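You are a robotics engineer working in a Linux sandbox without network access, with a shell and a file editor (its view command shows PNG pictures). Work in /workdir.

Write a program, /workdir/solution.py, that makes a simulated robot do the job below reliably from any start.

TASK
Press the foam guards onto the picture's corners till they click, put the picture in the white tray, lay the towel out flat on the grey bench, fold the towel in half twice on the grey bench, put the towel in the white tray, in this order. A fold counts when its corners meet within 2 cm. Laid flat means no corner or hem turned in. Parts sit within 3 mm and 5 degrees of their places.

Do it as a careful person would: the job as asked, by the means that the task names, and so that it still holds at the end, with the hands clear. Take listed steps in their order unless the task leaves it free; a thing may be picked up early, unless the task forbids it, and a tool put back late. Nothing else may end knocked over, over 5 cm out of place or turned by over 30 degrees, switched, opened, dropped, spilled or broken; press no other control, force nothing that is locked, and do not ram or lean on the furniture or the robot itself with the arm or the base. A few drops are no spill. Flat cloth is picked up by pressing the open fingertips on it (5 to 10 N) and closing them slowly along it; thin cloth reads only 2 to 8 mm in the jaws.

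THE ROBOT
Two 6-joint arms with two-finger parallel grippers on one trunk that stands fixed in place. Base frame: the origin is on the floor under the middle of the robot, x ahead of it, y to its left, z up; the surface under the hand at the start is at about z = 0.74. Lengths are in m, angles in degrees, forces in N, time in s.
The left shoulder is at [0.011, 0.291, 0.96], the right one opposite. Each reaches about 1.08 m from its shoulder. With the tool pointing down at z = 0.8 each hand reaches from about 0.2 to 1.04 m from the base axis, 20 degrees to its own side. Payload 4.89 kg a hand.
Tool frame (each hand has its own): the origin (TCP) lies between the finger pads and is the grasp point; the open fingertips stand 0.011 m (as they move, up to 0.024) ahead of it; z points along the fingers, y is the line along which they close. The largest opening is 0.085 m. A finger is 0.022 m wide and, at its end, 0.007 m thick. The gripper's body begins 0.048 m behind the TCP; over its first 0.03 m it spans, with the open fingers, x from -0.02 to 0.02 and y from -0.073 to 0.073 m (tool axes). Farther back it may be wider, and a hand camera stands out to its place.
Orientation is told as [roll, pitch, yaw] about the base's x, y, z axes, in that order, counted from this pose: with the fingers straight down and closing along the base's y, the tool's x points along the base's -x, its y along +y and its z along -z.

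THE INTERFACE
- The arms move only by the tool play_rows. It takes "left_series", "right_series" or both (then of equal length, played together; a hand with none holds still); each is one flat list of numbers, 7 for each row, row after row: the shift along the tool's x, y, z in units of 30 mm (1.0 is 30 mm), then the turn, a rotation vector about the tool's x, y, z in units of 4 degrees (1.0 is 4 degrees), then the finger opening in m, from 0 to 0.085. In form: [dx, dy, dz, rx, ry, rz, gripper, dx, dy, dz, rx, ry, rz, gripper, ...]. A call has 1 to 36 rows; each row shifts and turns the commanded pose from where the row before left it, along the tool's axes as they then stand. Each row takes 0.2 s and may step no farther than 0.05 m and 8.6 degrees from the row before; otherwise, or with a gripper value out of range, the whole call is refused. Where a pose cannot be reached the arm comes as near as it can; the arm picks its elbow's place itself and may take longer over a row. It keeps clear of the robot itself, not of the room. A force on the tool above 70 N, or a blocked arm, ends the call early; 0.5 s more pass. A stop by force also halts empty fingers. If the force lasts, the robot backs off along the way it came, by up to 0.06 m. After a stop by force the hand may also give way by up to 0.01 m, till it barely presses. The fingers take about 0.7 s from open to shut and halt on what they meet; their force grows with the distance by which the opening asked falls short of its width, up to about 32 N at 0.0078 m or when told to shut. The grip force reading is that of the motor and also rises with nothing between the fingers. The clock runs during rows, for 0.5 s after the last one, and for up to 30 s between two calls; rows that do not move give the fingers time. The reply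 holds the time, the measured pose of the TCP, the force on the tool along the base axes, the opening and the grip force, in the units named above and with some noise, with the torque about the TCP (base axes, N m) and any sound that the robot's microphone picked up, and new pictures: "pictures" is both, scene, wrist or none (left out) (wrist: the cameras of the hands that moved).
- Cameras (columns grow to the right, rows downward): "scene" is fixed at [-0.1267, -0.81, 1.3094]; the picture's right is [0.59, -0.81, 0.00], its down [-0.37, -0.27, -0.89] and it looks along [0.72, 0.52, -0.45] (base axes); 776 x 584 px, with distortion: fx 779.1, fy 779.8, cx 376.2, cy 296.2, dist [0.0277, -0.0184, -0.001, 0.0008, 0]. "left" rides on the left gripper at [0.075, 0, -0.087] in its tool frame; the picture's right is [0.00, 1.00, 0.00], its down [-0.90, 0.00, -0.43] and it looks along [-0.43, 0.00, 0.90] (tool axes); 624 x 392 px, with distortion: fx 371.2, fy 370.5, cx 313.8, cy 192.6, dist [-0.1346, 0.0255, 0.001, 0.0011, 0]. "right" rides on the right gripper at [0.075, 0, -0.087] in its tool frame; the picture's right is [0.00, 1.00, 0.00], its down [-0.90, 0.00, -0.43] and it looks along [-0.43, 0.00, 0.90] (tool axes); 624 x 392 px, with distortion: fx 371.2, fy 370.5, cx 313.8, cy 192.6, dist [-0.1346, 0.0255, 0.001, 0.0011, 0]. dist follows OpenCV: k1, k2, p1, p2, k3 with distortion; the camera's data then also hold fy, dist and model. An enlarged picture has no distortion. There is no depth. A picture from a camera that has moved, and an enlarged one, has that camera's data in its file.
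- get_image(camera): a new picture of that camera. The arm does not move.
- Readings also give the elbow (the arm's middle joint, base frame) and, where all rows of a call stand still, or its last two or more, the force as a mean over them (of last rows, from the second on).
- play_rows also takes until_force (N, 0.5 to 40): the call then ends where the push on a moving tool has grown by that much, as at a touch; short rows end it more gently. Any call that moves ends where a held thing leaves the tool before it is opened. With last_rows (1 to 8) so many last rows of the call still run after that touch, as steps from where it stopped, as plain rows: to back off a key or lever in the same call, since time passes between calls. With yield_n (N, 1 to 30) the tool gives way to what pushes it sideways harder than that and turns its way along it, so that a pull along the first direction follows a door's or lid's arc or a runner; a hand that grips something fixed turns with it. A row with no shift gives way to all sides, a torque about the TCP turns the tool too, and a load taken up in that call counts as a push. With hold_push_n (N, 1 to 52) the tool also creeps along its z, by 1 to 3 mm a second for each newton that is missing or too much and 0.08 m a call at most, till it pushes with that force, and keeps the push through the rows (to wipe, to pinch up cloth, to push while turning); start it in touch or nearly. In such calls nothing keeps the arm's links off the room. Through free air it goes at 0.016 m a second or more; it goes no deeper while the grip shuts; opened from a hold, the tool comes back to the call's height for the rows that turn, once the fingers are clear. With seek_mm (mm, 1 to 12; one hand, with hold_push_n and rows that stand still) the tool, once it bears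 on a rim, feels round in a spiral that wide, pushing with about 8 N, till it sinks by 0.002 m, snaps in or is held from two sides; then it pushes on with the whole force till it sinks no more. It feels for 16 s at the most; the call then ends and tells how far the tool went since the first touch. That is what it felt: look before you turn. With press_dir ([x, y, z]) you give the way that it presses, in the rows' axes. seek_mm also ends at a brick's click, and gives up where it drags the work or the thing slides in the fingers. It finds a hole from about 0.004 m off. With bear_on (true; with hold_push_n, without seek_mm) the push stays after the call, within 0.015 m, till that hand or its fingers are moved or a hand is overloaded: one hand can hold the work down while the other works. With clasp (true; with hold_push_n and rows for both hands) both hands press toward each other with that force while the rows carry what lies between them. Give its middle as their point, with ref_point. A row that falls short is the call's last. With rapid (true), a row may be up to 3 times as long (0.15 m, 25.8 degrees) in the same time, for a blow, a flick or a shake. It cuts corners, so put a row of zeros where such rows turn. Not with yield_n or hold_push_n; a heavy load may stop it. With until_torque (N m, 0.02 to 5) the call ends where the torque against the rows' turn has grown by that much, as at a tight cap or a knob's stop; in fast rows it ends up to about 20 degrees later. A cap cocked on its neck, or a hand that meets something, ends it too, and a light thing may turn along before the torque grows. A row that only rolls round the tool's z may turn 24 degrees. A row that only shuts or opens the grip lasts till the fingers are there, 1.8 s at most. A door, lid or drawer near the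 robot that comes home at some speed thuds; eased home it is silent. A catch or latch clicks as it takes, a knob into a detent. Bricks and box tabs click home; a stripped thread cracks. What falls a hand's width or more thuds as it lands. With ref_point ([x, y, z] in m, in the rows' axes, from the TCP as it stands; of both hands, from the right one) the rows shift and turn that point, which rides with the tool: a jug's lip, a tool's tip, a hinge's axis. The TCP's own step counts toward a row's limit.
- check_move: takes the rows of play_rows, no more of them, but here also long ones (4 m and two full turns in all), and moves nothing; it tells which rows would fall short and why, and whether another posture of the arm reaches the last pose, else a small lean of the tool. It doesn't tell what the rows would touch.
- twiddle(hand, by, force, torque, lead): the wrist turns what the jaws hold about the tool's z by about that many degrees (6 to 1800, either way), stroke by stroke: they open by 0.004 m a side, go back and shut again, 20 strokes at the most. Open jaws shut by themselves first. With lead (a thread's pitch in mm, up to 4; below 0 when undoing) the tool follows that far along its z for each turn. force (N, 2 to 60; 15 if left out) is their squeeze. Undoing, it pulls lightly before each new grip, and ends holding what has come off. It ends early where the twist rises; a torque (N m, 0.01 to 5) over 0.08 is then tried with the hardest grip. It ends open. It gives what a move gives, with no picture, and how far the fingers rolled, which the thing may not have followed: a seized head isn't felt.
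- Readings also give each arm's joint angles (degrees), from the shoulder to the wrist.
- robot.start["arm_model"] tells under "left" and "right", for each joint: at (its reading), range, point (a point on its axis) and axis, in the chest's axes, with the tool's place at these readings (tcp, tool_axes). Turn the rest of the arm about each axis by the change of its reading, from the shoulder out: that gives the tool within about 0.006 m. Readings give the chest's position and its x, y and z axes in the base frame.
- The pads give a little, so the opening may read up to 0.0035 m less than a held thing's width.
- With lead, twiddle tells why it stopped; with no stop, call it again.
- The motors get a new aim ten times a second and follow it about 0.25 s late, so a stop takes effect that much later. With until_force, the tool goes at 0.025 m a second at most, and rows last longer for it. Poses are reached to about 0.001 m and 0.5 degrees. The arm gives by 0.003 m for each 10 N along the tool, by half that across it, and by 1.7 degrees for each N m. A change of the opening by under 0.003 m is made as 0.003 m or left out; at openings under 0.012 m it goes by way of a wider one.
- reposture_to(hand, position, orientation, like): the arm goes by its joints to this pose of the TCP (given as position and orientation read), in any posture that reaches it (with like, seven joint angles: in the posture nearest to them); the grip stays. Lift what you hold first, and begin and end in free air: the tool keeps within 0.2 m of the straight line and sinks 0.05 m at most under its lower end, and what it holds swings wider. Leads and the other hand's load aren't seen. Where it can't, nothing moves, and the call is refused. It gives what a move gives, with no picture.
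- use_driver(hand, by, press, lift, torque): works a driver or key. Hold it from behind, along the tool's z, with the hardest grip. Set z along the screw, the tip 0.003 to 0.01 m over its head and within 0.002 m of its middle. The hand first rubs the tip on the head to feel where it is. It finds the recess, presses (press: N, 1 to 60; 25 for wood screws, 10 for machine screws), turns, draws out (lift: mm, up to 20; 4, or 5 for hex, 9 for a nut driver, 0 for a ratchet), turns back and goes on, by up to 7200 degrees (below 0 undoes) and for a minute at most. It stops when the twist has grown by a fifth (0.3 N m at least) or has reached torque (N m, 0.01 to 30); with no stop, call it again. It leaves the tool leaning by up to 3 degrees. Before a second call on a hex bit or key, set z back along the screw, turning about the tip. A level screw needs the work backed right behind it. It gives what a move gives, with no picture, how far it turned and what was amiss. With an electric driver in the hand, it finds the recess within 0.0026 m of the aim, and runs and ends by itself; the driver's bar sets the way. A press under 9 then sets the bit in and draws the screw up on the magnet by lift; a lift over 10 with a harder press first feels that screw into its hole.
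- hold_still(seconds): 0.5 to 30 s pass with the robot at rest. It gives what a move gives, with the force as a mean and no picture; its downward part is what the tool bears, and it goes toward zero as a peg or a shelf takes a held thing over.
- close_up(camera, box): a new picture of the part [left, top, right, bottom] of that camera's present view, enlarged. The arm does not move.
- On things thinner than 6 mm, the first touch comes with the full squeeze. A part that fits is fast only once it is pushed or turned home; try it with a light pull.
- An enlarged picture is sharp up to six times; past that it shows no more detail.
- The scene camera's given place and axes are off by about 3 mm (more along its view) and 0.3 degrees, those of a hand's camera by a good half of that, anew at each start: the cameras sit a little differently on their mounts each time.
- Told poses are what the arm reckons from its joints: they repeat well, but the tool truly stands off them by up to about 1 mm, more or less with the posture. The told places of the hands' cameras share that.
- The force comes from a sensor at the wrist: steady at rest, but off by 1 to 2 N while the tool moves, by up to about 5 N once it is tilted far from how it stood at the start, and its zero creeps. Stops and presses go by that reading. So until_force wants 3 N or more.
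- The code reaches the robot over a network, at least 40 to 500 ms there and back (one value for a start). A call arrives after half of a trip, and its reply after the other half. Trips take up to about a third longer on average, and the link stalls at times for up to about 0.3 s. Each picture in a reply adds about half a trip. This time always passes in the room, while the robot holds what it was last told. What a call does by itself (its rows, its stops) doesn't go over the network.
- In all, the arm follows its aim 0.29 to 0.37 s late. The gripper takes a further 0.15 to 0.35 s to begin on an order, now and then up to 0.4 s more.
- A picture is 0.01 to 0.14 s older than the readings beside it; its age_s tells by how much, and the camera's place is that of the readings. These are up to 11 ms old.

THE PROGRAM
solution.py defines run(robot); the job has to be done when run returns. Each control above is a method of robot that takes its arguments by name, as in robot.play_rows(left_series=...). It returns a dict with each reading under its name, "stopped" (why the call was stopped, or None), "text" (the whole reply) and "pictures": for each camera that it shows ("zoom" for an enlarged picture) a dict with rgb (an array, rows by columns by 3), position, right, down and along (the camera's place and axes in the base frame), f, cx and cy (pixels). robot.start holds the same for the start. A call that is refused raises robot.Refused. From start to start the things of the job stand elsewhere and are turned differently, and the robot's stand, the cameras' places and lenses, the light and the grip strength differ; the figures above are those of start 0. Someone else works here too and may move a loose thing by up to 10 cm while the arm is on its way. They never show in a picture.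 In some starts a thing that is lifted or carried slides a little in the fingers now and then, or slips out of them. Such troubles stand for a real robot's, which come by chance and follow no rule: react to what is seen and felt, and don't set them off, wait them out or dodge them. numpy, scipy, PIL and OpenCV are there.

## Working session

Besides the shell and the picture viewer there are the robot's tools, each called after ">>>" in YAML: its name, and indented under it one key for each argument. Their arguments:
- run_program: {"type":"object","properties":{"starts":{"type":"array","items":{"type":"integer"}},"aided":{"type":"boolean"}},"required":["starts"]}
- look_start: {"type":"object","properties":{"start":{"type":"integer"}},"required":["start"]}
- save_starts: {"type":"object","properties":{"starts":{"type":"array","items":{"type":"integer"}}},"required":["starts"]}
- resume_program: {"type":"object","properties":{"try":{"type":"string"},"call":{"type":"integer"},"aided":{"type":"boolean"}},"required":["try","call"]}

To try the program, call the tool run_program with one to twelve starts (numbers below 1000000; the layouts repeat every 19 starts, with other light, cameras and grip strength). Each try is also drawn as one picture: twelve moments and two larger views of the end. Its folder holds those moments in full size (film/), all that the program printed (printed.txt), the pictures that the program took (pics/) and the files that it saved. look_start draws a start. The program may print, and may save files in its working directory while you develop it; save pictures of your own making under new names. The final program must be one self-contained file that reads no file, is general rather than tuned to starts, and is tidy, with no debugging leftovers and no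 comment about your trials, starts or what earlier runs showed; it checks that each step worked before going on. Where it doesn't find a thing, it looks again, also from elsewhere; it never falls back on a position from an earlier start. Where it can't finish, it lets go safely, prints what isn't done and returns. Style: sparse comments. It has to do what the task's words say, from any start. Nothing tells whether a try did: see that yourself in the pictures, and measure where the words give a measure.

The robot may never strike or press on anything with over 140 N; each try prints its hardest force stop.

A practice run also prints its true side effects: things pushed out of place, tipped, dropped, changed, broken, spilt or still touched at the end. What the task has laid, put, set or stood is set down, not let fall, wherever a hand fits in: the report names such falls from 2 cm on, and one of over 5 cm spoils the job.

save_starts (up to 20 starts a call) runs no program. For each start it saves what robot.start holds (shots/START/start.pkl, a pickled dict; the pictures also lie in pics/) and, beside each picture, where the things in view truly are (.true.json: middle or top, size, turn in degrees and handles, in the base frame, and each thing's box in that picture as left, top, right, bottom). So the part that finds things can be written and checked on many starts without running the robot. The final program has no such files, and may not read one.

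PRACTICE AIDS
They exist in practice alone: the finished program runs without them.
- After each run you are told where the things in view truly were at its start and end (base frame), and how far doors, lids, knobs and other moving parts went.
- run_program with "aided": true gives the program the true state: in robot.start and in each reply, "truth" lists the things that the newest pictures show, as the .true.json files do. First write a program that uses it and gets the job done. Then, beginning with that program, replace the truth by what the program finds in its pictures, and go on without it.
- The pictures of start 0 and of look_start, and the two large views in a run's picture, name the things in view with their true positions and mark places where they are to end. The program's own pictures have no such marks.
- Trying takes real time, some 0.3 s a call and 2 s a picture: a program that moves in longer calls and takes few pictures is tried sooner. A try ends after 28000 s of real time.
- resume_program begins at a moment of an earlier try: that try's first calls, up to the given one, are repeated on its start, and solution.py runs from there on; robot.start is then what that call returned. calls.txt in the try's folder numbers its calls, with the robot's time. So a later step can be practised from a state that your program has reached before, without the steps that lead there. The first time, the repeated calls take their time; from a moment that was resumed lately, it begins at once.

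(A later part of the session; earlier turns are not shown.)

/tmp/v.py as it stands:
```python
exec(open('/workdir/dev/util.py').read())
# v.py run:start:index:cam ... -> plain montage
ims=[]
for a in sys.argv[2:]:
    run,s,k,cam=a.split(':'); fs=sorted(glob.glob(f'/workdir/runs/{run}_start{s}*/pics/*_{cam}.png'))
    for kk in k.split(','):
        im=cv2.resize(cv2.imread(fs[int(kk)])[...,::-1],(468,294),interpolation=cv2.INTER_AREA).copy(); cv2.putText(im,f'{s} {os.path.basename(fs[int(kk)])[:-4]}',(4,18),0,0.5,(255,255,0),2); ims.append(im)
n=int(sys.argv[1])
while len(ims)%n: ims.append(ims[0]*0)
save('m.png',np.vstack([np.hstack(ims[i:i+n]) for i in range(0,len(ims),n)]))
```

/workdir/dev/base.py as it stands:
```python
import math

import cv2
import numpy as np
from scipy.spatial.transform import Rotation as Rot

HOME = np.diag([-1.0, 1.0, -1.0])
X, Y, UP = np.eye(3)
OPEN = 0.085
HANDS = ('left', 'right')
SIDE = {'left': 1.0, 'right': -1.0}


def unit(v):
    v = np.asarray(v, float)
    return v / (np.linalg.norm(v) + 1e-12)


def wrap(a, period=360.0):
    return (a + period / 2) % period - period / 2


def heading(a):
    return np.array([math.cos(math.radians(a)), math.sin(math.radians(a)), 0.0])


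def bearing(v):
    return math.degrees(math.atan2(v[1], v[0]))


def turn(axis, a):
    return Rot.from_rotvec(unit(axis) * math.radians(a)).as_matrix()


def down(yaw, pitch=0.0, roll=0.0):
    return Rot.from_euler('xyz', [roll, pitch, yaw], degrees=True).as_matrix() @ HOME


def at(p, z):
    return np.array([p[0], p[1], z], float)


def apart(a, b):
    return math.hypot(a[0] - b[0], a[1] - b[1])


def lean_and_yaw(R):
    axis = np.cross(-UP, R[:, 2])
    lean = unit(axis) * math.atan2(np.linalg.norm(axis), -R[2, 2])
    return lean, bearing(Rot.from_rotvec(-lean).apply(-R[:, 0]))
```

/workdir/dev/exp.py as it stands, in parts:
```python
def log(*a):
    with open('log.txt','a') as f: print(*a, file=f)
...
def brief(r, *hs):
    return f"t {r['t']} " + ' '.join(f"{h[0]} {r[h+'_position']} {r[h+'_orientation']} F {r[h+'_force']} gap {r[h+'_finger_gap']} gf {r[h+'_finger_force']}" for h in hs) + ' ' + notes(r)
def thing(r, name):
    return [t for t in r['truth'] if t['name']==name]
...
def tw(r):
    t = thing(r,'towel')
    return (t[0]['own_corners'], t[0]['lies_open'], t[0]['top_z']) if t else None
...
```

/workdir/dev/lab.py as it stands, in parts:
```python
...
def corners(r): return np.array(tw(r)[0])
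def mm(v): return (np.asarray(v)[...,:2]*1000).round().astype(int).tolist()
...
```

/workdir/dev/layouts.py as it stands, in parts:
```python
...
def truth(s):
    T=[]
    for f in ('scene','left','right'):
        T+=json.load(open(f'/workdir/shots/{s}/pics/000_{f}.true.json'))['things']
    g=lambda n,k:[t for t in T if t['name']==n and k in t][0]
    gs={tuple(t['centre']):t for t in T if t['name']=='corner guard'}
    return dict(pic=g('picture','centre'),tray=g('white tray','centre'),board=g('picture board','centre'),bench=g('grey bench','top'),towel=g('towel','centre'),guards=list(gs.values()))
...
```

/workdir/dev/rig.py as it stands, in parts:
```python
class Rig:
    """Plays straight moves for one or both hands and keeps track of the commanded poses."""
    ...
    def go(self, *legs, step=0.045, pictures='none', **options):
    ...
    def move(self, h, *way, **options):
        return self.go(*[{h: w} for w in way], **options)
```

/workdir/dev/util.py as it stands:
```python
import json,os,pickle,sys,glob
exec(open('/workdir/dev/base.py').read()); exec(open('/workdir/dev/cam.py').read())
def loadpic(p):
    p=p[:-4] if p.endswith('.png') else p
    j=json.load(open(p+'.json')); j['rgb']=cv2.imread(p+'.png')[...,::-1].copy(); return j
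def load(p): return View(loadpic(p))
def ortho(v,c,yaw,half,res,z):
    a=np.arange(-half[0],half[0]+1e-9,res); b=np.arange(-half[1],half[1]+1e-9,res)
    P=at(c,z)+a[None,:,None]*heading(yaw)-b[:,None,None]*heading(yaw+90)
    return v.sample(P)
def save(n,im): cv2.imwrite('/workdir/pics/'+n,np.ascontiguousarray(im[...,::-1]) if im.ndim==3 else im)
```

```bash
cd /workdir; python3 dev/layouts.py; python3 - <<'E'
exec(open('/workdir/dev/layouts.py').read().split("if __name__")[0])
for s in range(19):
    t=truth(s)
    print(s,'bench x0 %.2f yL %.2f'%(t['bench']['top'][0]-0.4,t['bench']['top'][1]+0.79),t['bench']['yaw'],'board',t['board']['centre'][:2],t['board']['yaw'],'pic',t['pic']['centre'][:2],'tray',t['tray']['centre'][:2],t['tray']['yaw'],'towel',t['towel']['centre'][:2],[c[:3] for c in t['towel']['own_corners'][2:]])
E
```

```text
0 bench x0 0.37 yL 0.57 -90.0 board [0.588, 0.086] -164.0 pic [0.61, 0.011] tray [0.565, -0.541] -94.0 towel [0.634, -0.219] [[0.727, -0.087, 0.744], [0.532, -0.11, 0.743]]
1 bench x0 0.32 yL 0.57 -90.0 board [0.554, 0.074] -125.0 pic [0.618, 0.029] tray [0.524, -0.553] -101.0 towel [0.505, -0.153] [[0.542, -0.044, 0.766], [0.358, -0.145, 0.745]]
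2 bench x0 0.27 yL 0.52 -90.0 board [0.599, 0.056] 177.0 pic [0.595, -0.022] tray [0.458, -0.547] -91.0 towel [0.43, -0.212] [[0.443, -0.078, 0.743], [0.292, -0.238, 0.743]]
3 bench x0 0.42 yL 0.62 -90.0 board [0.714, 0.094] 10.0 pic [0.701, 0.171] tray [0.612, -0.447] -73.0 towel [0.555, -0.164] [[0.55, -0.016, 0.744], [0.426, -0.171, 0.743]]
4 bench x0 0.27 yL 0.52 -90.0 board [0.522, 0.029] 158.0 pic [0.493, -0.043] tray [0.462, -0.509] -82.0 towel [0.474, -0.196] [[0.457, -0.049, 0.764], [0.359, -0.257, 0.743]]
5 bench x0 0.27 yL 0.62 -90.0 board [0.436, 0.078] -170.0 pic [0.45, 0.001] tray [0.474, -0.424] -111.0 towel [0.518, -0.137] [[0.51, 0.013, 0.776], [0.382, -0.175, 0.743]]
6 bench x0 0.32 yL 0.67 -90.0 board [0.654, 0.212] -18.0 pic [0.678, 0.286] tray [0.483, -0.477] -90.0 towel [0.454, -0.053] [[0.489, 0.087, 0.743], [0.315, -0.033, 0.743]]
7 bench x0 0.37 yL 0.52 -90.0 board [0.629, 0.112] -106.0 pic [0.704, 0.091] tray [0.545, -0.604] -88.0 towel [0.658, -0.221] [[0.76, -0.088, 0.743], [0.531, -0.131, 0.744]]
8 bench x0 0.32 yL 0.52 -90.0 board [0.584, 0.041] 131.0 pic [0.525, -0.01] tray [0.509, -0.529] -103.0 towel [0.597, -0.197] [[0.689, -0.072, 0.744], [0.486, -0.114, 0.769]]
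9 bench x0 0.32 yL 0.47 -90.0 board [0.644, 0.04] 96.0 pic [0.566, 0.032] tray [0.516, -0.661] -94.0 towel [0.536, -0.218] [[0.561, -0.082, 0.743], [0.383, -0.206, 0.743]]
10 bench x0 0.37 yL 0.57 -90.0 board [0.69, 0.105] -56.0 pic [0.755, 0.149] tray [0.541, -0.507] -82.0 towel [0.55, -0.166] [[0.573, -0.034, 0.753], [0.416, -0.162, 0.743]]
11 bench x0 0.22 yL 0.57 -90.0 board [0.403, 0.05] 157.0 pic [0.373, -0.022] tray [0.384, -0.571] -85.0 towel [0.403, -0.203] [[0.453, -0.077, 0.761], [0.258, -0.195, 0.744]]
12 bench x0 0.27 yL 0.47 -90.0 board [0.583, 0.029] -92.0 pic [0.661, 0.027] tray [0.453, -0.557] -85.0 towel [0.501, -0.225] [[0.541, -0.101, 0.744], [0.355, -0.209, 0.745]]
13 bench x0 0.27 yL 0.47 -90.0 board [0.617, -0.034] 41.0 pic [0.566, 0.026] tray [0.476, -0.569] -107.0 towel [0.45, -0.219] [[0.439, -0.072, 0.744], [0.314, -0.239, 0.743]]
14 bench x0 0.27 yL 0.67 -90.0 board [0.641, 0.222] -81.0 pic [0.718, 0.234] tray [0.473, -0.414] -62.0 towel [0.461, -0.009] [[0.515, 0.109, 0.776], [0.309, 0.013, 0.744]]
15 bench x0 0.22 yL 0.62 -90.0 board [0.372, 0.102] 3.0 pic [0.368, 0.18] tray [0.398, -0.476] -92.0 towel [0.417, -0.109] [[0.403, 0.029, 0.757], [0.276, -0.16, 0.745]]
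16 bench x0 0.27 yL 0.52 -90.0 board [0.437, 0.033] -4.0 pic [0.442, 0.111] tray [0.478, -0.543] -68.0 towel [0.503, -0.222] [[0.503, -0.093, 0.783], [0.355, -0.272, 0.743]]
17 bench x0 0.22 yL 0.62 -90.0 board [0.549, 0.189] -109.0 pic [0.623, 0.163] tray [0.389, -0.459] -99.0 towel [0.48, -0.1] [[0.506, 0.046, 0.744], [0.349, -0.087, 0.743]]
18 bench x0 0.27 yL 0.57 -90.0 board [0.502, 0.117] 104.0 pic [0.426, 0.099] tray [0.473, -0.54] -87.0 towel [0.421, -0.141] [[0.456, -0.01, 0.743], [0.281, -0.102, 0.743]]
```

View /workdir/pics/m.png

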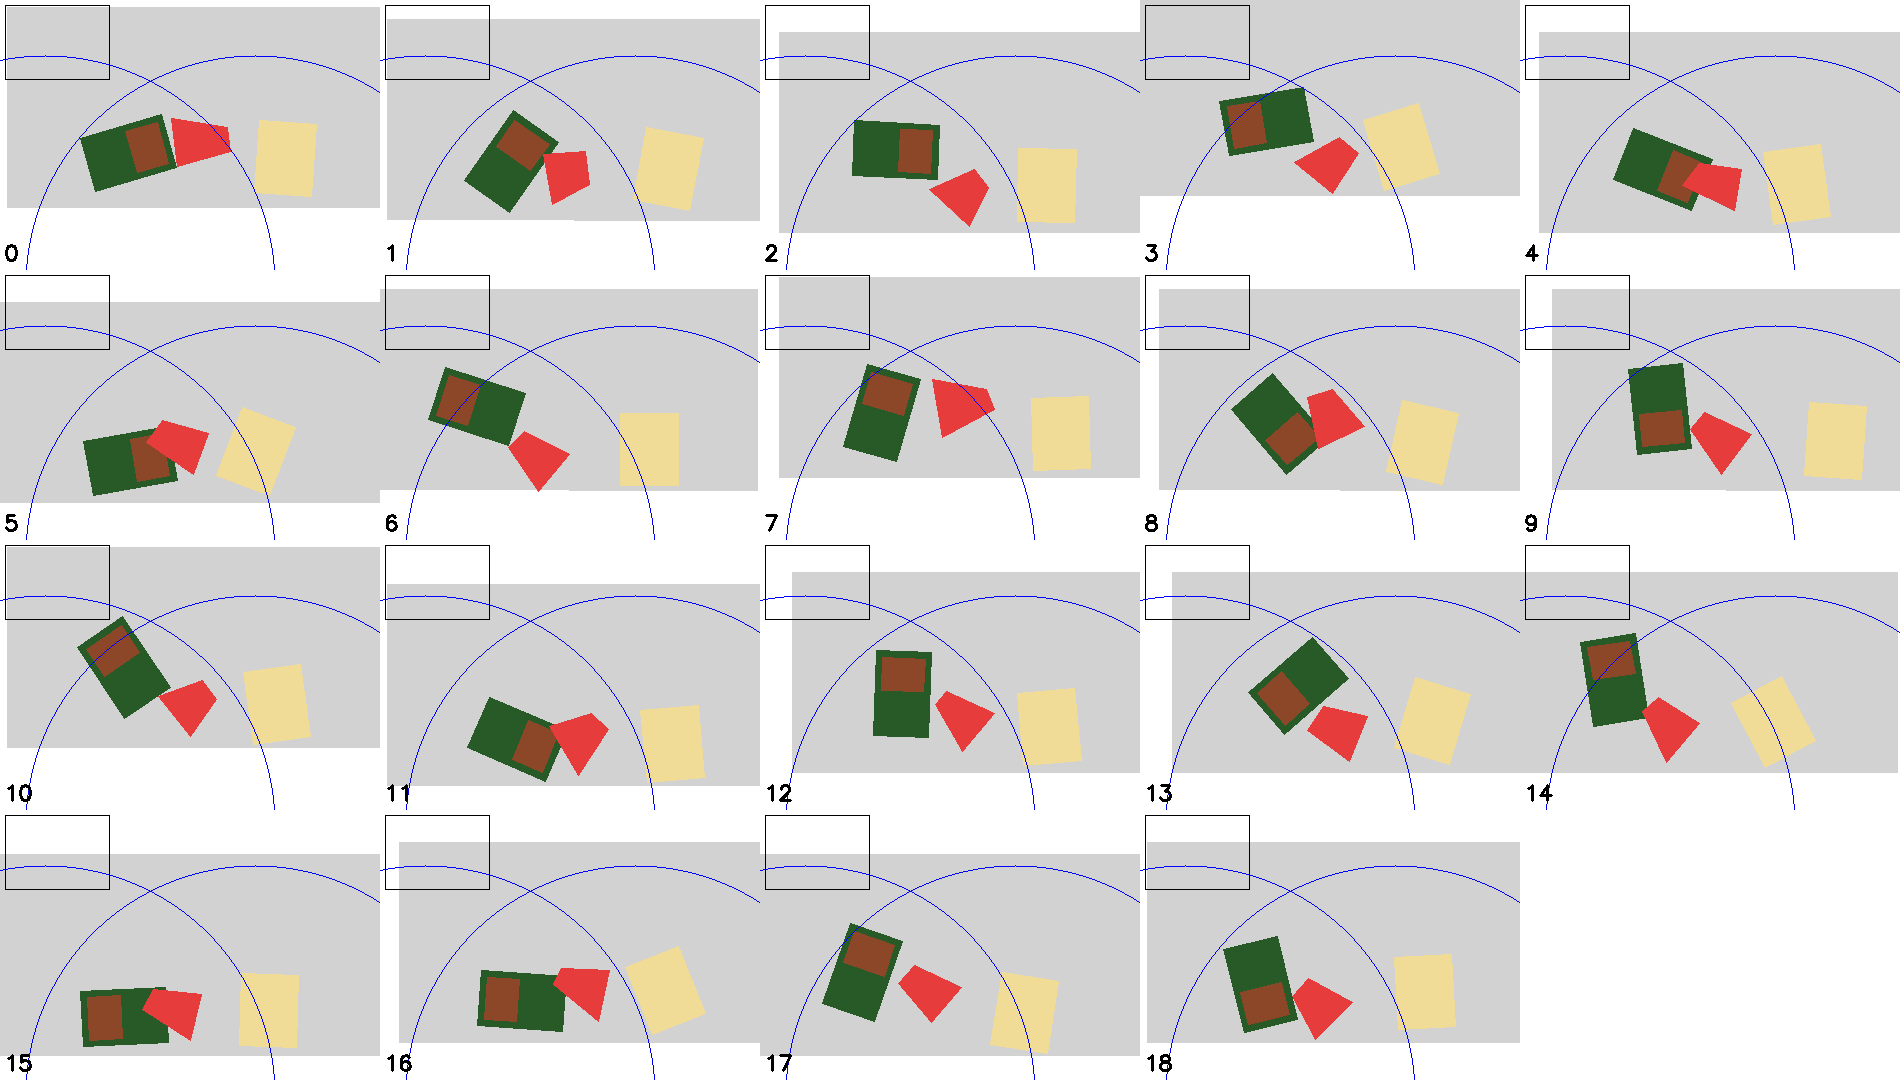

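```bash
cd /workdir; cat > dev/e15.py <<'E'
import json
def rect(c,yaw,a,b): return np.array([at(c,0)+i*a/2*heading(yaw)+j*b/2*heading(yaw+90) for i,j in((1,1),(-1,1),(-1,-1),(1,-1))])
def eye(p,z,yaw=0,pitch=25):
    R=down(yaw,pitch); return (at(p,z)-R@np.array([0.075,0,-0.087]),R,OPEN)
def keep(r,tag):
    with open('truth.jsonl','a') as f: f.write(json.dumps({'tag':tag,'t':r['t'],'truth':r['truth']})+'\n')
def one(r,n,k='centre'): return [t for t in r['truth'] if t['name']==n and k in t][0]
def run(robot):
    g=Rig(robot); s=robot.start
    r=g.go({'left':eye([0.50,0.15],1.30),'right':eye([0.50,-0.42],1.30)},pictures='both'); keep(r,'survey'); log(brief(r,*HANDS))
    B,P,T,bench=one(r,'picture board'),one(r,'picture'),one(r,'white tray'),one(r,'grey bench','top'); W=one(r,'towel'); x0=bench['top'][0]-0.4
    xn=max(0.40,x0+0.035); yc=max(rect(T['centre'],T['yaw'],0.23,0.29)[:,1].max()+0.20,-0.15,0.29-math.sqrt(0.89**2-(xn+0.34)**2))
    dy=max(0,yc+0.20-rect(B['centre'],B['yaw'],0.22,0.34)[:,1].min()); pc=np.array(P['centre']); n=heading(P['yaw']+90)
    dx=0
    while min(apart(pc+k*0.056*n+[dx,dy,0],[0.06,-0.42]) for k in(1,-1))>0.87 and B['centre'][0]+dx>x0+0.09: dx-=0.01
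    log('lane',round(xn,3),round(yc,3),'shift',round(dx,3),round(dy,3))
    r=g.go({'left':eye(pc,1.02),'right':eye([T['centre'][0],T['centre'][1]],1.15)},pictures='wrist'); keep(r,'close')
    G0=[t['centre'] for t in thing(r,'corner guard')]
    p=pc-0.056*n; R=down(wrap(P['yaw'],180))
    g.move('left',(at(p,0.86),R,0.034),(at(p,0.80),)); r=g.move('left',(at(p,0.775),),until_force=4); log(brief(r,'left'))
    r=g.move('left',(g.pos['left']+0.002*UP,),(None,None,0.0)); log(brief(r,'left'))
    r=g.move('left',(g.pos['left']+dy*Y-0.001*UP,),(g.pos['left']+dy*Y+dx*X-0.001*UP,),step=0.02); log(brief(r,'left'))
    g.move('left',(None,None,0.034),(at(g.pos['left'],0.90),))
    r=g.go({'left':eye(np.array(B['centre'])+[dx,dy,0],1.12),'right':eye(np.array(W['centre'])+[0,-0.02,0],1.15)},pictures='both'); keep(r,'pulled'); log(brief(r,*HANDS))
    B1=one(r,'picture board'); log('board',mm(np.array(B1['centre'])-B['centre']-[dx,dy,0]),B1['yaw']-B['yaw'],[(t['foot_top_z'][0],t['tilt']) for t in thing(r,'corner guard')],tw(r))
    C=corners(r)
    g.move('right',eye([0.4,-0.5],1.15))
    r=g.move('left',eye(C[2],0.98),pictures='wrist'); keep(r,'c2')
    g.move('left',eye([0.45,0.3],1.15))
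    r=g.move('right',eye(C[3],0.98),pictures='wrist'); keep(r,'c3')
E
cat dev/base.py dev/cam.py dev/kin.py dev/rig.py dev/exp.py dev/lab.py dev/e15.py > solution.py; python3 -c "import ast;ast.parse(open('solution.py').read())"
```

```text
(no output)
```

>>> run_program:
  starts: [1,3,4,5,6,8,10,11,14,15,16,18]
  aided: true

```text
start 1: the program crashed; ended at 2 s after 1 calls; force stops 0; side effects: none; picture: runs/018_start1/film.png
truly, at the start (base frame, m): corner guard middle [0.479, 0.187, 0.763], turned -125.0 degrees; corner guard middle [0.542, 0.143, 0.763], turned -125.0 degrees; corner guard middle [0.422, 0.105, 0.763], turned -125.0 degrees; corner guard middle [0.484, 0.061, 0.763], turned -125.0 degrees; picture middle [0.618, 0.029, 0.764], turned -125.0 degrees; white tray top [0.524, -0.553, 0.744], turned -101.0 degrees; towel middle [0.505, -0.153, 0.761], its own corners [[0.462, -0.181, 0.743], [0.546, -0.265, 0.744], [0.542, -0.044, 0.766], [0.358, -0.145, 0.745]], 30% lying open; grey bench top [0.72, -0.22, 0.74], turned -90.0 degrees; picture board middle [0.554, 0.074, 0.749], turned -125.0 degrees; white tray middle [0.524, -0.553, 0.767], turned -101.0 degrees
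truly, at the end (base frame, m): corner guard middle [0.479, 0.187, 0.763], turned -125.0 degrees; corner guard middle [0.542, 0.143, 0.763], turned -125.0 degrees; corner guard middle [0.422, 0.105, 0.763], turned -125.0 degrees; corner guard middle [0.484, 0.061, 0.763], turned -125.0 degrees; picture middle [0.618, 0.029, 0.764], turned -125.0 degrees; white tray top [0.524, -0.553, 0.744], turned -101.0 degrees; towel middle [0.505, -0.153, 0.761], its own corners [[0.462, -0.181, 0.743], [0.546, -0.265, 0.744], [0.542, -0.044, 0.766], [0.358, -0.145, 0.745]], 30% lying open; grey bench top [0.72, -0.22, 0.74], turned -90.0 degrees; picture board middle [0.554, 0.074, 0.749], turned -125.0 degrees
Traceback (most recent call last):
  File "solution.py", line 340, in run
    B,P,T,bench=one(r,'picture board'),one(r,'picture'),one(r,'white tray'),one(r,'grey bench','top'); W=one(r,'towel'); x0=bench['top'][0]-0.4
                                                        ~~~^^^^^^^^^^^^^^^^
  File "solution.py", line 336, in one
    def one(r,n,k='centre'): return [t for t in r['truth'] if t['name']==n and k in t][0]
                                    ~~~~~~~~~~~~~~~~~~~~~~~~~~~~~~~~~~~~~~~~~~~~~~~~~~^^^
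IndexError: list index out of range

start 3: the program crashed; ended at 2 s after 1 calls; force stops 0; side effects: none; picture: runs/018_start3/film.png
truly, at the start (base frame, m): corner guard middle [0.686, -0.038, 0.763], turned 10.0 degrees; corner guard middle [0.673, 0.037, 0.763], turned 10.0 degrees; corner guard middle [0.784, -0.022, 0.763], turned 10.0 degrees; corner guard middle [0.772, 0.053, 0.763], turned 10.0 degrees; picture middle [0.701, 0.171, 0.764], turned 10.0 degrees; white tray top [0.612, -0.447, 0.744], turned -73.0 degrees; towel middle [0.555, -0.164, 0.762], its own corners [[0.523, -0.2, 0.743], [0.628, -0.254, 0.743], [0.55, -0.016, 0.744], [0.426, -0.171, 0.743]], 27% lying open; grey bench top [0.82, -0.17, 0.74], turned -90.0 degrees; white tray middle [0.612, -0.447, 0.767], turned -73.0 degrees; picture board middle [0.714, 0.094, 0.749], turned 10.0 degrees
truly, at the end (base frame, m): corner guard middle [0.686, -0.038, 0.763], turned 10.0 degrees; corner guard middle [0.673, 0.037, 0.763], turned 10.0 degrees; corner guard middle [0.784, -0.022, 0.763], turned 10.0 degrees; corner guard middle [0.772, 0.053, 0.763], turned 10.0 degrees; picture middle [0.701, 0.171, 0.764], turned 10.0 degrees; white tray top [0.612, -0.447, 0.744], turned -73.0 degrees; towel middle [0.555, -0.164, 0.762], its own corners [[0.523, -0.2, 0.743], [0.628, -0.254, 0.743], [0.55, -0.016, 0.744], [0.426, -0.171, 0.743]], 27% lying open; grey bench top [0.82, -0.17, 0.74], turned -90.0 degrees; white tray middle [0.612, -0.447, 0.767], turned -73.0 degrees
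Traceback (most recent call last):
  File "solution.py", line 340, in run
    B,P,T,bench=one(r,'picture board'),one(r,'picture'),one(r,'white tray'),one(r,'grey bench','top'); W=one(r,'towel'); x0=bench['top'][0]-0.4
                ~~~^^^^^^^^^^^^^^^^^^^
  File "solution.py", line 336, in one
    def one(r,n,k='centre'): return [t for t in r['truth'] if t['name']==n and k in t][0]
                                    ~~~~~~~~~~~~~~~~~~~~~~~~~~~~~~~~~~~~~~~~~~~~~~~~~~^^^
IndexError: list index out of range

start 4: the program crashed; ended at 2 s after 1 calls; force stops 0; side effects: none; picture: runs/018_start4/film.png
truly, at the start (base frame, m): corner guard middle [0.615, 0.127, 0.763], turned 158.0 degrees; corner guard middle [0.587, 0.057, 0.763], turned 158.0 degrees; corner guard middle [0.522, 0.164, 0.763], turned 158.0 degrees; corner guard middle [0.494, 0.094, 0.763], turned 158.0 degrees; picture middle [0.493, -0.043, 0.764], turned 158.0 degrees; white tray top [0.462, -0.509, 0.744], turned -82.0 degrees; towel middle [0.474, -0.196, 0.767], its own corners [[0.445, -0.234, 0.743], [0.557, -0.266, 0.743], [0.457, -0.049, 0.764], [0.359, -0.257, 0.743]], 26% lying open; grey bench top [0.67, -0.27, 0.74], turned -90.0 degrees; picture board middle [0.522, 0.029, 0.749], turned 158.0 degrees; white tray middle [0.462, -0.509, 0.767], turned -82.0 degrees
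truly, at the end (base frame, m): corner guard middle [0.615, 0.127, 0.763], turned 158.0 degrees; corner guard middle [0.587, 0.057, 0.763], turned 158.0 degrees; corner guard middle [0.522, 0.164, 0.763], turned 158.0 degrees; corner guard middle [0.494, 0.094, 0.763], turned 158.0 degrees; picture middle [0.493, -0.043, 0.764], turned 158.0 degrees; white tray top [0.462, -0.509, 0.744], turned -82.0 degrees; towel middle [0.474, -0.196, 0.767], its own corners [[0.445, -0.234, 0.743], [0.557, -0.266, 0.743], [0.457, -0.049, 0.764], [0.359, -0.257, 0.743]], 26% lying open; grey bench top [0.67, -0.27, 0.74], turned -90.0 degrees
Traceback (most recent call last):
  File "solution.py", line 340, in run
    B,P,T,bench=one(r,'picture board'),one(r,'picture'),one(r,'white tray'),one(r,'grey bench','top'); W=one(r,'towel'); x0=bench['top'][0]-0.4
                ~~~^^^^^^^^^^^^^^^^^^^
  File "solution.py", line 336, in one
    def one(r,n,k='centre'): return [t for t in r['truth'] if t['name']==n and k in t][0]
                                    ~~~~~~~~~~~~~~~~~~~~~~~~~~~~~~~~~~~~~~~~~~~~~~~~~~^^^
IndexError: list index out of range

start 5: the program crashed; ended at 3 s after 1 calls; force stops 0; side effects: none; picture: runs/018_start5/film.png
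truly, at the start (base frame, m): corner guard middle [0.463, 0.211, 0.763], turned -170.0 degrees; corner guard middle [0.476, 0.136, 0.763], turned -170.0 degrees; corner guard middle [0.365, 0.193, 0.763], turned -170.0 degrees; corner guard middle [0.378, 0.118, 0.763], turned -170.0 degrees; picture middle [0.45, 0.001, 0.764], turned -170.0 degrees; towel middle [0.518, -0.137, 0.764], its own corners [[0.483, -0.169, 0.743], [0.591, -0.216, 0.743], [0.51, 0.013, 0.776], [0.382, -0.175, 0.743]], 26% lying open; grey bench top [0.67, -0.17, 0.74], turned -90.0 degrees; picture board middle [0.436, 0.078, 0.749], turned -170.0 degrees; white tray middle [0.474, -0.424, 0.767], turned -111.0 degrees; orange t-shirt middle [0.671, -0.77, 0.772], its own corners (two of the hem, then the upper outer ends) [[0.586, -0.785, 0.742], [0.663, -0.767, 0.741], [0.719, -0.869, 0.741], [0.614, -0.696, 0.741]], the middle of its top edge [0.761, -0.798, 0.742], 20% lying open
truly, at the end (base frame, m): corner guard middle [0.463, 0.211, 0.763], turned -170.0 degrees; corner guard middle [0.476, 0.136, 0.763], turned -170.0 degrees; corner guard middle [0.365, 0.193, 0.763], turned -170.0 degrees; corner guard middle [0.378, 0.118, 0.763], turned -170.0 degrees; picture middle [0.45, 0.001, 0.764], turned -170.0 degrees; white tray top [0.474, -0.424, 0.744], turned -111.0 degrees; towel middle [0.518, -0.137, 0.764], its own corners [[0.483, -0.169, 0.743], [0.591, -0.216, 0.743], [0.51, 0.013, 0.776], [0.382, -0.175, 0.743]], 26% lying open; grey bench top [0.67, -0.17, 0.74], turned -90.0 degrees; white tray middle [0.474, -0.424, 0.767], turned -111.0 degrees
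Traceback (most recent call last):
  File "solution.py", line 340, in run
    B,P,T,bench=one(r,'picture board'),one(r,'picture'),one(r,'white tray'),one(r,'grey bench','top'); W=one(r,'towel'); x0=bench['top'][0]-0.4
                ~~~^^^^^^^^^^^^^^^^^^^
  File "solution.py", line 336, in one
    def one(r,n,k='centre'): return [t for t in r['truth'] if t['name']==n and k in t][0]
                                    ~~~~~~~~~~~~~~~~~~~~~~~~~~~~~~~~~~~~~~~~~~~~~~~~~~^^^
IndexError: list index out of range

start 6: the program crashed; ended at 2 s after 1 calls; force stops 0; side effects: none; picture: runs/018_start6/film.png
truly, at the start (base frame, m): corner guard middle [0.568, 0.107, 0.763], turned -18.0 degrees; corner guard middle [0.591, 0.18, 0.763], turned -18.0 degrees; corner guard middle [0.663, 0.077, 0.763], turned -18.0 degrees; corner guard middle [0.687, 0.149, 0.763], turned -18.0 degrees; picture middle [0.678, 0.286, 0.764], turned -18.0 degrees; white tray top [0.483, -0.477, 0.744], turned -90.0 degrees; towel middle [0.454, -0.053, 0.762], its own corners [[0.417, -0.078, 0.743], [0.511, -0.146, 0.743], [0.489, 0.087, 0.743], [0.315, -0.033, 0.743]], 26% lying open; grey bench top [0.72, -0.12, 0.74], turned -90.0 degrees; picture board middle [0.654, 0.212, 0.749], turned -18.0 degrees; white tray middle [0.483, -0.477, 0.767], turned -90.0 degrees
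truly, at the end (base frame, m): corner guard middle [0.568, 0.107, 0.763], turned -18.0 degrees; corner guard middle [0.591, 0.18, 0.763], turned -18.0 degrees; corner guard middle [0.663, 0.077, 0.763], turned -18.0 degrees; corner guard middle [0.687, 0.149, 0.763], turned -18.0 degrees; picture middle [0.678, 0.286, 0.764], turned -18.0 degrees; white tray top [0.483, -0.477, 0.744], turned -90.0 degrees; towel middle [0.454, -0.053, 0.762], its own corners [[0.417, -0.078, 0.743], [0.511, -0.146, 0.743], [0.489, 0.087, 0.743], [0.315, -0.033, 0.743]], 26% lying open; grey bench top [0.72, -0.12, 0.74], turned -90.0 degrees; white tray middle [0.483, -0.477, 0.767], turned -90.0 degrees
Traceback (most recent call last):
  File "solution.py", line 340, in run
    B,P,T,bench=one(r,'picture board'),one(r,'picture'),one(r,'white tray'),one(r,'grey bench','top'); W=one(r,'towel'); x0=bench['top'][0]-0.4
                ~~~^^^^^^^^^^^^^^^^^^^
  File "solution.py", line 336, in one
    def one(r,n,k='centre'): return [t for t in r['truth'] if t['name']==n and k in t][0]
                                    ~~~~~~~~~~~~~~~~~~~~~~~~~~~~~~~~~~~~~~~~~~~~~~~~~~^^^
IndexError: list index out of range

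start 8: the program crashed; ended at 2 s after 1 calls; force stops 0; side effects: none; picture: runs/018_start8/film.png
truly, at the start (base frame, m): corner guard middle [0.711, 0.086, 0.763], turned 131.0 degrees; corner guard middle [0.654, 0.036, 0.763], turned 131.0 degrees; corner guard middle [0.646, 0.162, 0.763], turned 131.0 degrees; corner guard middle [0.588, 0.112, 0.763], turned 131.0 degrees; picture middle [0.525, -0.01, 0.764], turned 131.0 degrees; white tray top [0.509, -0.529, 0.744], turned -103.0 degrees; towel middle [0.597, -0.197, 0.761], its own corners [[0.548, -0.203, 0.743], [0.6, -0.307, 0.743], [0.689, -0.072, 0.744], [0.486, -0.114, 0.769]], 27% lying open; grey bench top [0.72, -0.27, 0.74], turned -90.0 degrees; picture board middle [0.584, 0.041, 0.749], turned 131.0 degrees; white tray middle [0.509, -0.529, 0.767], turned -103.0 degrees
truly, at the end (base frame, m): corner guard middle [0.711, 0.086, 0.763], turned 131.0 degrees; corner guard middle [0.654, 0.036, 0.763], turned 131.0 degrees; corner guard middle [0.646, 0.162, 0.763], turned 131.0 degrees; corner guard middle [0.588, 0.112, 0.763], turned 131.0 degrees; picture middle [0.525, -0.01, 0.764], turned 131.0 degrees; white tray top [0.509, -0.529, 0.744], turned -103.0 degrees; towel middle [0.597, -0.197, 0.761], its own corners [[0.548, -0.203, 0.743], [0.6, -0.307, 0.743], [0.689, -0.072, 0.744], [0.486, -0.114, 0.769]], 27% lying open; grey bench top [0.72, -0.27, 0.74], turned -90.0 degrees
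Traceback (most recent call last):
  File "solution.py", line 340, in run
    B,P,T,bench=one(r,'picture board'),one(r,'picture'),one(r,'white tray'),one(r,'grey bench','top'); W=one(r,'towel'); x0=bench['top'][0]-0.4
                ~~~^^^^^^^^^^^^^^^^^^^
  File "solution.py", line 336, in one
    def one(r,n,k='centre'): return [t for t in r['truth'] if t['name']==n and k in t][0]
                                    ~~~~~~~~~~~~~~~~~~~~~~~~~~~~~~~~~~~~~~~~~~~~~~~~~~^^^
IndexError: list index out of range

start 10: the program crashed; ended at 2 s after 1 calls; force stops 0; side effects: none; picture: runs/018_start10/film.png
truly, at the start (base frame, m): corner guard middle [0.558, 0.075, 0.763], turned -56.0 degrees; corner guard middle [0.621, 0.118, 0.763], turned -56.0 degrees; corner guard middle [0.614, -0.007, 0.763], turned -56.0 degrees; corner guard middle [0.677, 0.035, 0.763], turned -56.0 degrees; picture middle [0.755, 0.149, 0.764], turned -56.0 degrees; white tray top [0.541, -0.507, 0.744], turned -82.0 degrees; towel middle [0.55, -0.166, 0.763], its own corners [[0.511, -0.186, 0.743], [0.604, -0.258, 0.743], [0.573, -0.034, 0.753], [0.416, -0.162, 0.743]], 23% lying open; grey bench top [0.77, -0.22, 0.74], turned -90.0 degrees; picture board middle [0.69, 0.105, 0.749], turned -56.0 degrees; white tray middle [0.541, -0.507, 0.767], turned -82.0 degrees
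truly, at the end (base frame, m): corner guard middle [0.558, 0.075, 0.763], turned -56.0 degrees; corner guard middle [0.621, 0.118, 0.763], turned -56.0 degrees; corner guard middle [0.614, -0.007, 0.763], turned -56.0 degrees; corner guard middle [0.677, 0.035, 0.763], turned -56.0 degrees; picture middle [0.755, 0.149, 0.764], turned -56.0 degrees; white tray top [0.541, -0.507, 0.744], turned -82.0 degrees; towel middle [0.55, -0.166, 0.763], its own corners [[0.511, -0.186, 0.743], [0.604, -0.258, 0.743], [0.573, -0.034, 0.753], [0.416, -0.162, 0.743]], 23% lying open; grey bench top [0.77, -0.22, 0.74], turned -90.0 degrees; white tray middle [0.541, -0.507, 0.767], turned -82.0 degrees
Traceback (most recent call last):
  File "solution.py", line 340, in run
    B,P,T,bench=one(r,'picture board'),one(r,'picture'),one(r,'white tray'),one(r,'grey bench','top'); W=one(r,'towel'); x0=bench['top'][0]-0.4
                ~~~^^^^^^^^^^^^^^^^^^^
  File "solution.py", line 336, in one
    def one(r,n,k='centre'): return [t for t in r['truth'] if t['name']==n and k in t][0]
                                    ~~~~~~~~~~~~~~~~~~~~~~~~~~~~~~~~~~~~~~~~~~~~~~~~~~^^^
IndexError: list index out of range

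start 11: the program crashed; ended at 2 s after 1 calls; force stops 0; side effects: none; picture: runs/018_start11/film.png
truly, at the start (base frame, m): corner guard middle [0.498, 0.147, 0.763], turned 157.0 degrees; corner guard middle [0.468, 0.077, 0.763], turned 157.0 degrees; corner guard middle [0.406, 0.186, 0.763], turned 157.0 degrees; corner guard middle [0.376, 0.116, 0.763], turned 157.0 degrees; picture middle [0.373, -0.022, 0.764], turned 157.0 degrees; white tray top [0.384, -0.571, 0.744], turned -85.0 degrees; towel middle [0.403, -0.203, 0.762], its own corners [[0.361, -0.231, 0.743], [0.444, -0.314, 0.745], [0.453, -0.077, 0.761], [0.258, -0.195, 0.744]], 29% lying open; grey bench top [0.62, -0.22, 0.74], turned -90.0 degrees; white tray middle [0.384, -0.571, 0.767], turned -85.0 degrees; picture board middle [0.403, 0.05, 0.749], turned 157.0 degrees
truly, at the end (base frame, m): corner guard middle [0.498, 0.147, 0.763], turned 157.0 degrees; corner guard middle [0.468, 0.077, 0.763], turned 157.0 degrees; corner guard middle [0.406, 0.186, 0.763], turned 157.0 degrees; corner guard middle [0.376, 0.116, 0.763], turned 157.0 degrees; picture middle [0.373, -0.022, 0.764], turned 157.0 degrees; white tray top [0.384, -0.571, 0.744], turned -85.0 degrees; towel middle [0.403, -0.203, 0.762], its own corners [[0.361, -0.231, 0.743], [0.444, -0.314, 0.745], [0.453, -0.077, 0.761], [0.258, -0.195, 0.744]], 29% lying open; grey bench top [0.62, -0.22, 0.74], turned -90.0 degrees
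Traceback (most recent call last):
  File "solution.py", line 340, in run
    B,P,T,bench=one(r,'picture board'),one(r,'picture'),one(r,'white tray'),one(r,'grey bench','top'); W=one(r,'towel'); x0=bench['top'][0]-0.4
                ~~~^^^^^^^^^^^^^^^^^^^
  File "solution.py", line 336, in one
    def one(r,n,k='centre'): return [t for t in r['truth'] if t['name']==n and k in t][0]
                                    ~~~~~~~~~~~~~~~~~~~~~~~~~~~~~~~~~~~~~~~~~~~~~~~~~~^^^
IndexError: list index out of range

start 14: the program crashed; ended at 3 s after 1 calls; force stops 0; side effects: none; picture: runs/018_start14/film.png
truly, at the start (base frame, m): corner guard middle [0.509, 0.252, 0.763], turned -81.0 degrees; corner guard middle [0.584, 0.263, 0.763], turned -81.0 degrees; corner guard middle [0.525, 0.153, 0.763], turned -81.0 degrees; corner guard middle [0.6, 0.165, 0.763], turned -81.0 degrees; picture middle [0.718, 0.234, 0.764], turned -81.0 degrees; towel middle [0.461, -0.009, 0.761], its own corners [[0.4, -0.034, 0.743], [0.51, -0.11, 0.743], [0.515, 0.109, 0.776], [0.309, 0.013, 0.744]], 30% lying open; grey bench top [0.67, -0.12, 0.74], turned -90.0 degrees; picture board middle [0.641, 0.222, 0.749], turned -81.0 degrees; white tray middle [0.473, -0.414, 0.767], turned -62.0 degrees
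truly, at the end (base frame, m): corner guard middle [0.509, 0.252, 0.763], turned -81.0 degrees; corner guard middle [0.584, 0.263, 0.763], turned -81.0 degrees; corner guard middle [0.525, 0.153, 0.763], turned -81.0 degrees; corner guard middle [0.6, 0.165, 0.763], turned -81.0 degrees; picture middle [0.718, 0.234, 0.764], turned -81.0 degrees; white tray top [0.473, -0.414, 0.744], turned -62.0 degrees; towel middle [0.461, -0.009, 0.761], its own corners [[0.4, -0.034, 0.743], [0.51, -0.11, 0.743], [0.515, 0.109, 0.776], [0.309, 0.013, 0.744]], 30% lying open; grey bench top [0.67, -0.12, 0.74], turned -90.0 degrees; white tray middle [0.473, -0.414, 0.767], turned -62.0 degrees
Traceback (most recent call last):
  File "solution.py", line 340, in run
    B,P,T,bench=one(r,'picture board'),one(r,'picture'),one(r,'white tray'),one(r,'grey bench','top'); W=one(r,'towel'); x0=bench['top'][0]-0.4
                ~~~^^^^^^^^^^^^^^^^^^^
  File "solution.py", line 336, in one
    def one(r,n,k='centre'): return [t for t in r['truth'] if t['name']==n and k in t][0]
                                    ~~~~~~~~~~~~~~~~~~~~~~~~~~~~~~~~~~~~~~~~~~~~~~~~~~^^^
IndexError: list index out of range

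start 15: the program crashed; ended at 2 s after 1 calls; force stops 0; side effects: none; picture: runs/018_start15/film.png
truly, at the start (base frame, m): corner guard middle [0.329, -0.026, 0.763], turned 3.0 degrees; corner guard middle [0.325, 0.05, 0.763], turned 3.0 degrees; corner guard middle [0.425, 0.056, 0.763], turned 1.0 degrees; picture middle [0.368, 0.18, 0.764], turned 3.0 degrees; towel middle [0.417, -0.109, 0.764], its own corners [[0.39, -0.147, 0.743], [0.498, -0.189, 0.743], [0.403, 0.029, 0.757], [0.276, -0.16, 0.745]], 29% lying open; grey bench top [0.62, -0.17, 0.74], turned -90.0 degrees; picture board middle [0.372, 0.102, 0.749], turned 3.0 degrees; white tray middle [0.398, -0.476, 0.767], turned -92.0 degrees
truly, at the end (base frame, m): corner guard middle [0.329, -0.026, 0.763], turned 3.0 degrees; corner guard middle [0.325, 0.05, 0.763], turned 3.0 degrees; corner guard middle [0.425, 0.056, 0.763], turned 1.0 degrees; picture middle [0.368, 0.18, 0.764], turned 3.0 degrees; white tray top [0.398, -0.476, 0.744], turned -92.0 degrees; towel middle [0.417, -0.109, 0.764], its own corners [[0.39, -0.147, 0.743], [0.498, -0.189, 0.743], [0.403, 0.029, 0.757], [0.276, -0.16, 0.745]], 29% lying open; grey bench top [0.62, -0.17, 0.74], turned -90.0 degrees
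Traceback (most recent call last):
  File "solution.py", line 340, in run
    B,P,T,bench=one(r,'picture board'),one(r,'picture'),one(r,'white tray'),one(r,'grey bench','top'); W=one(r,'towel'); x0=bench['top'][0]-0.4
                ~~~^^^^^^^^^^^^^^^^^^^
  File "solution.py", line 336, in one
    def one(r,n,k='centre'): return [t for t in r['truth'] if t['name']==n and k in t][0]
                                    ~~~~~~~~~~~~~~~~~~~~~~~~~~~~~~~~~~~~~~~~~~~~~~~~~~^^^
IndexError: list index out of range

start 16: the program crashed; ended at 2 s after 1 calls; force stops 0; side effects: none; picture: runs/018_start16/film.png
truly, at the start (base frame, m): corner guard middle [0.379, -0.089, 0.763], turned -4.0 degrees; corner guard middle [0.384, -0.013, 0.763], turned -4.0 degrees; corner guard middle [0.479, -0.095, 0.763], turned -4.0 degrees; corner guard middle [0.484, -0.02, 0.763], turned -4.0 degrees; picture middle [0.442, 0.111, 0.764], turned -4.0 degrees; white tray top [0.478, -0.543, 0.744], turned -68.0 degrees; towel middle [0.503, -0.222, 0.76], its own corners [[0.477, -0.264, 0.743], [0.588, -0.299, 0.744], [0.503, -0.093, 0.783], [0.355, -0.272, 0.743]], 30% lying open; grey bench top [0.67, -0.27, 0.74], turned -90.0 degrees; picture board middle [0.437, 0.033, 0.749], turned -4.0 degrees; white tray middle [0.478, -0.543, 0.767], turned -68.0 degrees
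truly, at the end (base frame, m): corner guard middle [0.379, -0.089, 0.763], turned -4.0 degrees; corner guard middle [0.384, -0.013, 0.763], turned -4.0 degrees; corner guard middle [0.479, -0.095, 0.763], turned -4.0 degrees; corner guard middle [0.484, -0.02, 0.763], turned -4.0 degrees; picture middle [0.442, 0.111, 0.764], turned -4.0 degrees; white tray top [0.478, -0.543, 0.744], turned -68.0 degrees; towel middle [0.503, -0.222, 0.76], its own corners [[0.477, -0.264, 0.743], [0.588, -0.299, 0.744], [0.503, -0.093, 0.783], [0.355, -0.272, 0.743]], 30% lying open; grey bench top [0.67, -0.27, 0.74], turned -90.0 degrees
Traceback (most recent call last):
  File "solution.py", line 340, in run
    B,P,T,bench=one(r,'picture board'),one(r,'picture'),one(r,'white tray'),one(r,'grey bench','top'); W=one(r,'towel'); x0=bench['top'][0]-0.4
                ~~~^^^^^^^^^^^^^^^^^^^
  File "solution.py", line 336, in one
    def one(r,n,k='centre'): return [t for t in r['truth'] if t['name']==n and k in t][0]
                                    ~~~~~~~~~~~~~~~~~~~~~~~~~~~~~~~~~~~~~~~~~~~~~~~~~~^^^
IndexError: list index out of range

start 18: the program crashed; ended at 2 s after 1 calls; force stops 0; side effects: none; picture: runs/018_start18/film.png
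truly, at the start (base frame, m): corner guard middle [0.636, 0.098, 0.763], turned 104.0 degrees; corner guard middle [0.562, 0.081, 0.763], turned 104.0 degrees; corner guard middle [0.612, 0.196, 0.763], turned 104.0 degrees; corner guard middle [0.538, 0.178, 0.763], turned 104.0 degrees; picture middle [0.426, 0.099, 0.764], turned 104.0 degrees; towel middle [0.421, -0.141, 0.761], its own corners [[0.386, -0.165, 0.743], [0.475, -0.241, 0.743], [0.456, -0.01, 0.743], [0.281, -0.102, 0.743]], 26% lying open; grey bench top [0.67, -0.22, 0.74], turned -90.0 degrees; picture board middle [0.502, 0.117, 0.749], turned 104.0 degrees; white tray middle [0.473, -0.54, 0.767], turned -87.0 degrees; orange t-shirt middle [0.671, -0.82, 0.772], its own corners (two of the hem, then the upper outer ends) [[0.586, -0.835, 0.742], [0.663, -0.817, 0.741], [0.719, -0.919, 0.741], [0.614, -0.746, 0.741]], the middle of its top edge [0.761, -0.848, 0.742], 20% lying open
truly, at the end (base frame, m): corner guard middle [0.636, 0.098, 0.763], turned 104.0 degrees; corner guard middle [0.562, 0.081, 0.763], turned 104.0 degrees; corner guard middle [0.612, 0.196, 0.763], turned 104.0 degrees; corner guard middle [0.538, 0.178, 0.763], turned 104.0 degrees; picture middle [0.426, 0.099, 0.764], turned 104.0 degrees; white tray top [0.473, -0.54, 0.744], turned -87.0 degrees; towel middle [0.421, -0.141, 0.761], its own corners [[0.386, -0.165, 0.743], [0.475, -0.241, 0.743], [0.456, -0.01, 0.743], [0.281, -0.102, 0.743]], 26% lying open; grey bench top [0.67, -0.22, 0.74], turned -90.0 degrees; picture board middle [0.502, 0.117, 0.749], turned 104.0 degrees
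Traceback (most recent call last):
  File "solution.py", line 340, in run
    B,P,T,bench=one(r,'picture board'),one(r,'picture'),one(r,'white tray'),one(r,'grey bench','top'); W=one(r,'towel'); x0=bench['top'][0]-0.4
                                                        ~~~^^^^^^^^^^^^^^^^
  File "solution.py", line 336, in one
    def one(r,n,k='centre'): return [t for t in r['truth'] if t['name']==n and k in t][0]
                                    ~~~~~~~~~~~~~~~~~~~~~~~~~~~~~~~~~~~~~~~~~~~~~~~~~~^^^
IndexError: list index out of range
```

```bash
cd /workdir; cat runs/018_start1/log.txt runs/018_start4/log.txt runs/018_start14/log.txt; python3 - <<'E'
exec(open('/workdir/dev/util.py').read()); exec(open('/workdir/dev/kin.py').read())
def eye(p,z,yaw=0,pitch=25):
    R=down(yaw,pitch); return (at(p,z)-R@np.array([0.075,0,-0.087]),R,OPEN)
print(eye([0.5,0.15],1.3), down(0,25)@np.array([-0.43,0,0.9]))
E
```

```text
t 1.6 l [0.5312, 0.1498, 1.1887] [0.1, 24.7, 0.0] F [-0.8, -1.0, 0.1] gap 0.0853 gf 0.1 r [0.5313, -0.4208, 1.1894] [0.0, 24.6, 0.0] F [0.7, -0.1, 1.1] gap 0.0853 gf 0.2 
t 2.0 l [0.5311, 0.1495, 1.189] [-0.2, 24.6, 0.0] F [0.4, -0.6, 0.4] gap 0.0851 gf 0.2 r [0.5312, -0.42, 1.1892] [0.0, 24.6, 0.0] F [0.1, -1.1, -0.3] gap 0.0851 gf 0.0 
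t 2.3 l [0.5306, 0.1502, 1.1896] [0.1, 24.8, 0.0] F [-0.5, -1.1, 1.3] gap 0.0852 gf 0.1 r [0.5315, -0.4202, 1.1891] [0.2, 24.8, 0.0] F [0.9, -0.6, -2.0] gap 0.0852 gf 0.1 
(array([0.5312053 , 0.15      , 1.18945485]), array([[-0.90630779,  0.        , -0.42261826],
       [ 0.        ,  1.        ,  0.        ],
       [ 0.42261826,  0.        , -0.90630779]]), 0.085) [ 0.00935591  0.         -0.99740286]
```

```bash
cd /workdir; python3 /tmp/v.py 4 018:1:-1:left 018:1:-1:right 018:4:-1:left 018:4:-1:right 018:14:-1:left 018:14:-1:right 018:15:-1:left 018:15:-1:right 018:3:-1:left 018:3:-1:right 018:18:-1:left 018:18:-1:right; python3 -c "
import json
for s in (1,4):
  print([t['name'] for t in json.loads(open(f'runs/018_start{s}/truth.jsonl').readline())['truth']])"; ls runs/018_start1/pics
```

```text
['corner guard', 'corner guard', 'corner guard', 'corner guard', 'picture', 'white tray', 'towel', 'grey bench', 'picture board']
['corner guard', 'corner guard', 'corner guard', 'corner guard', 'picture', 'white tray', 'towel', 'grey bench']
000_left.json
000_left.png
000_right.json
000_right.png
000_scene.json
000_scene.png
001_left.json
001_left.png
001_right.json
001_right.png
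001_scene.json
001_scene.png
```

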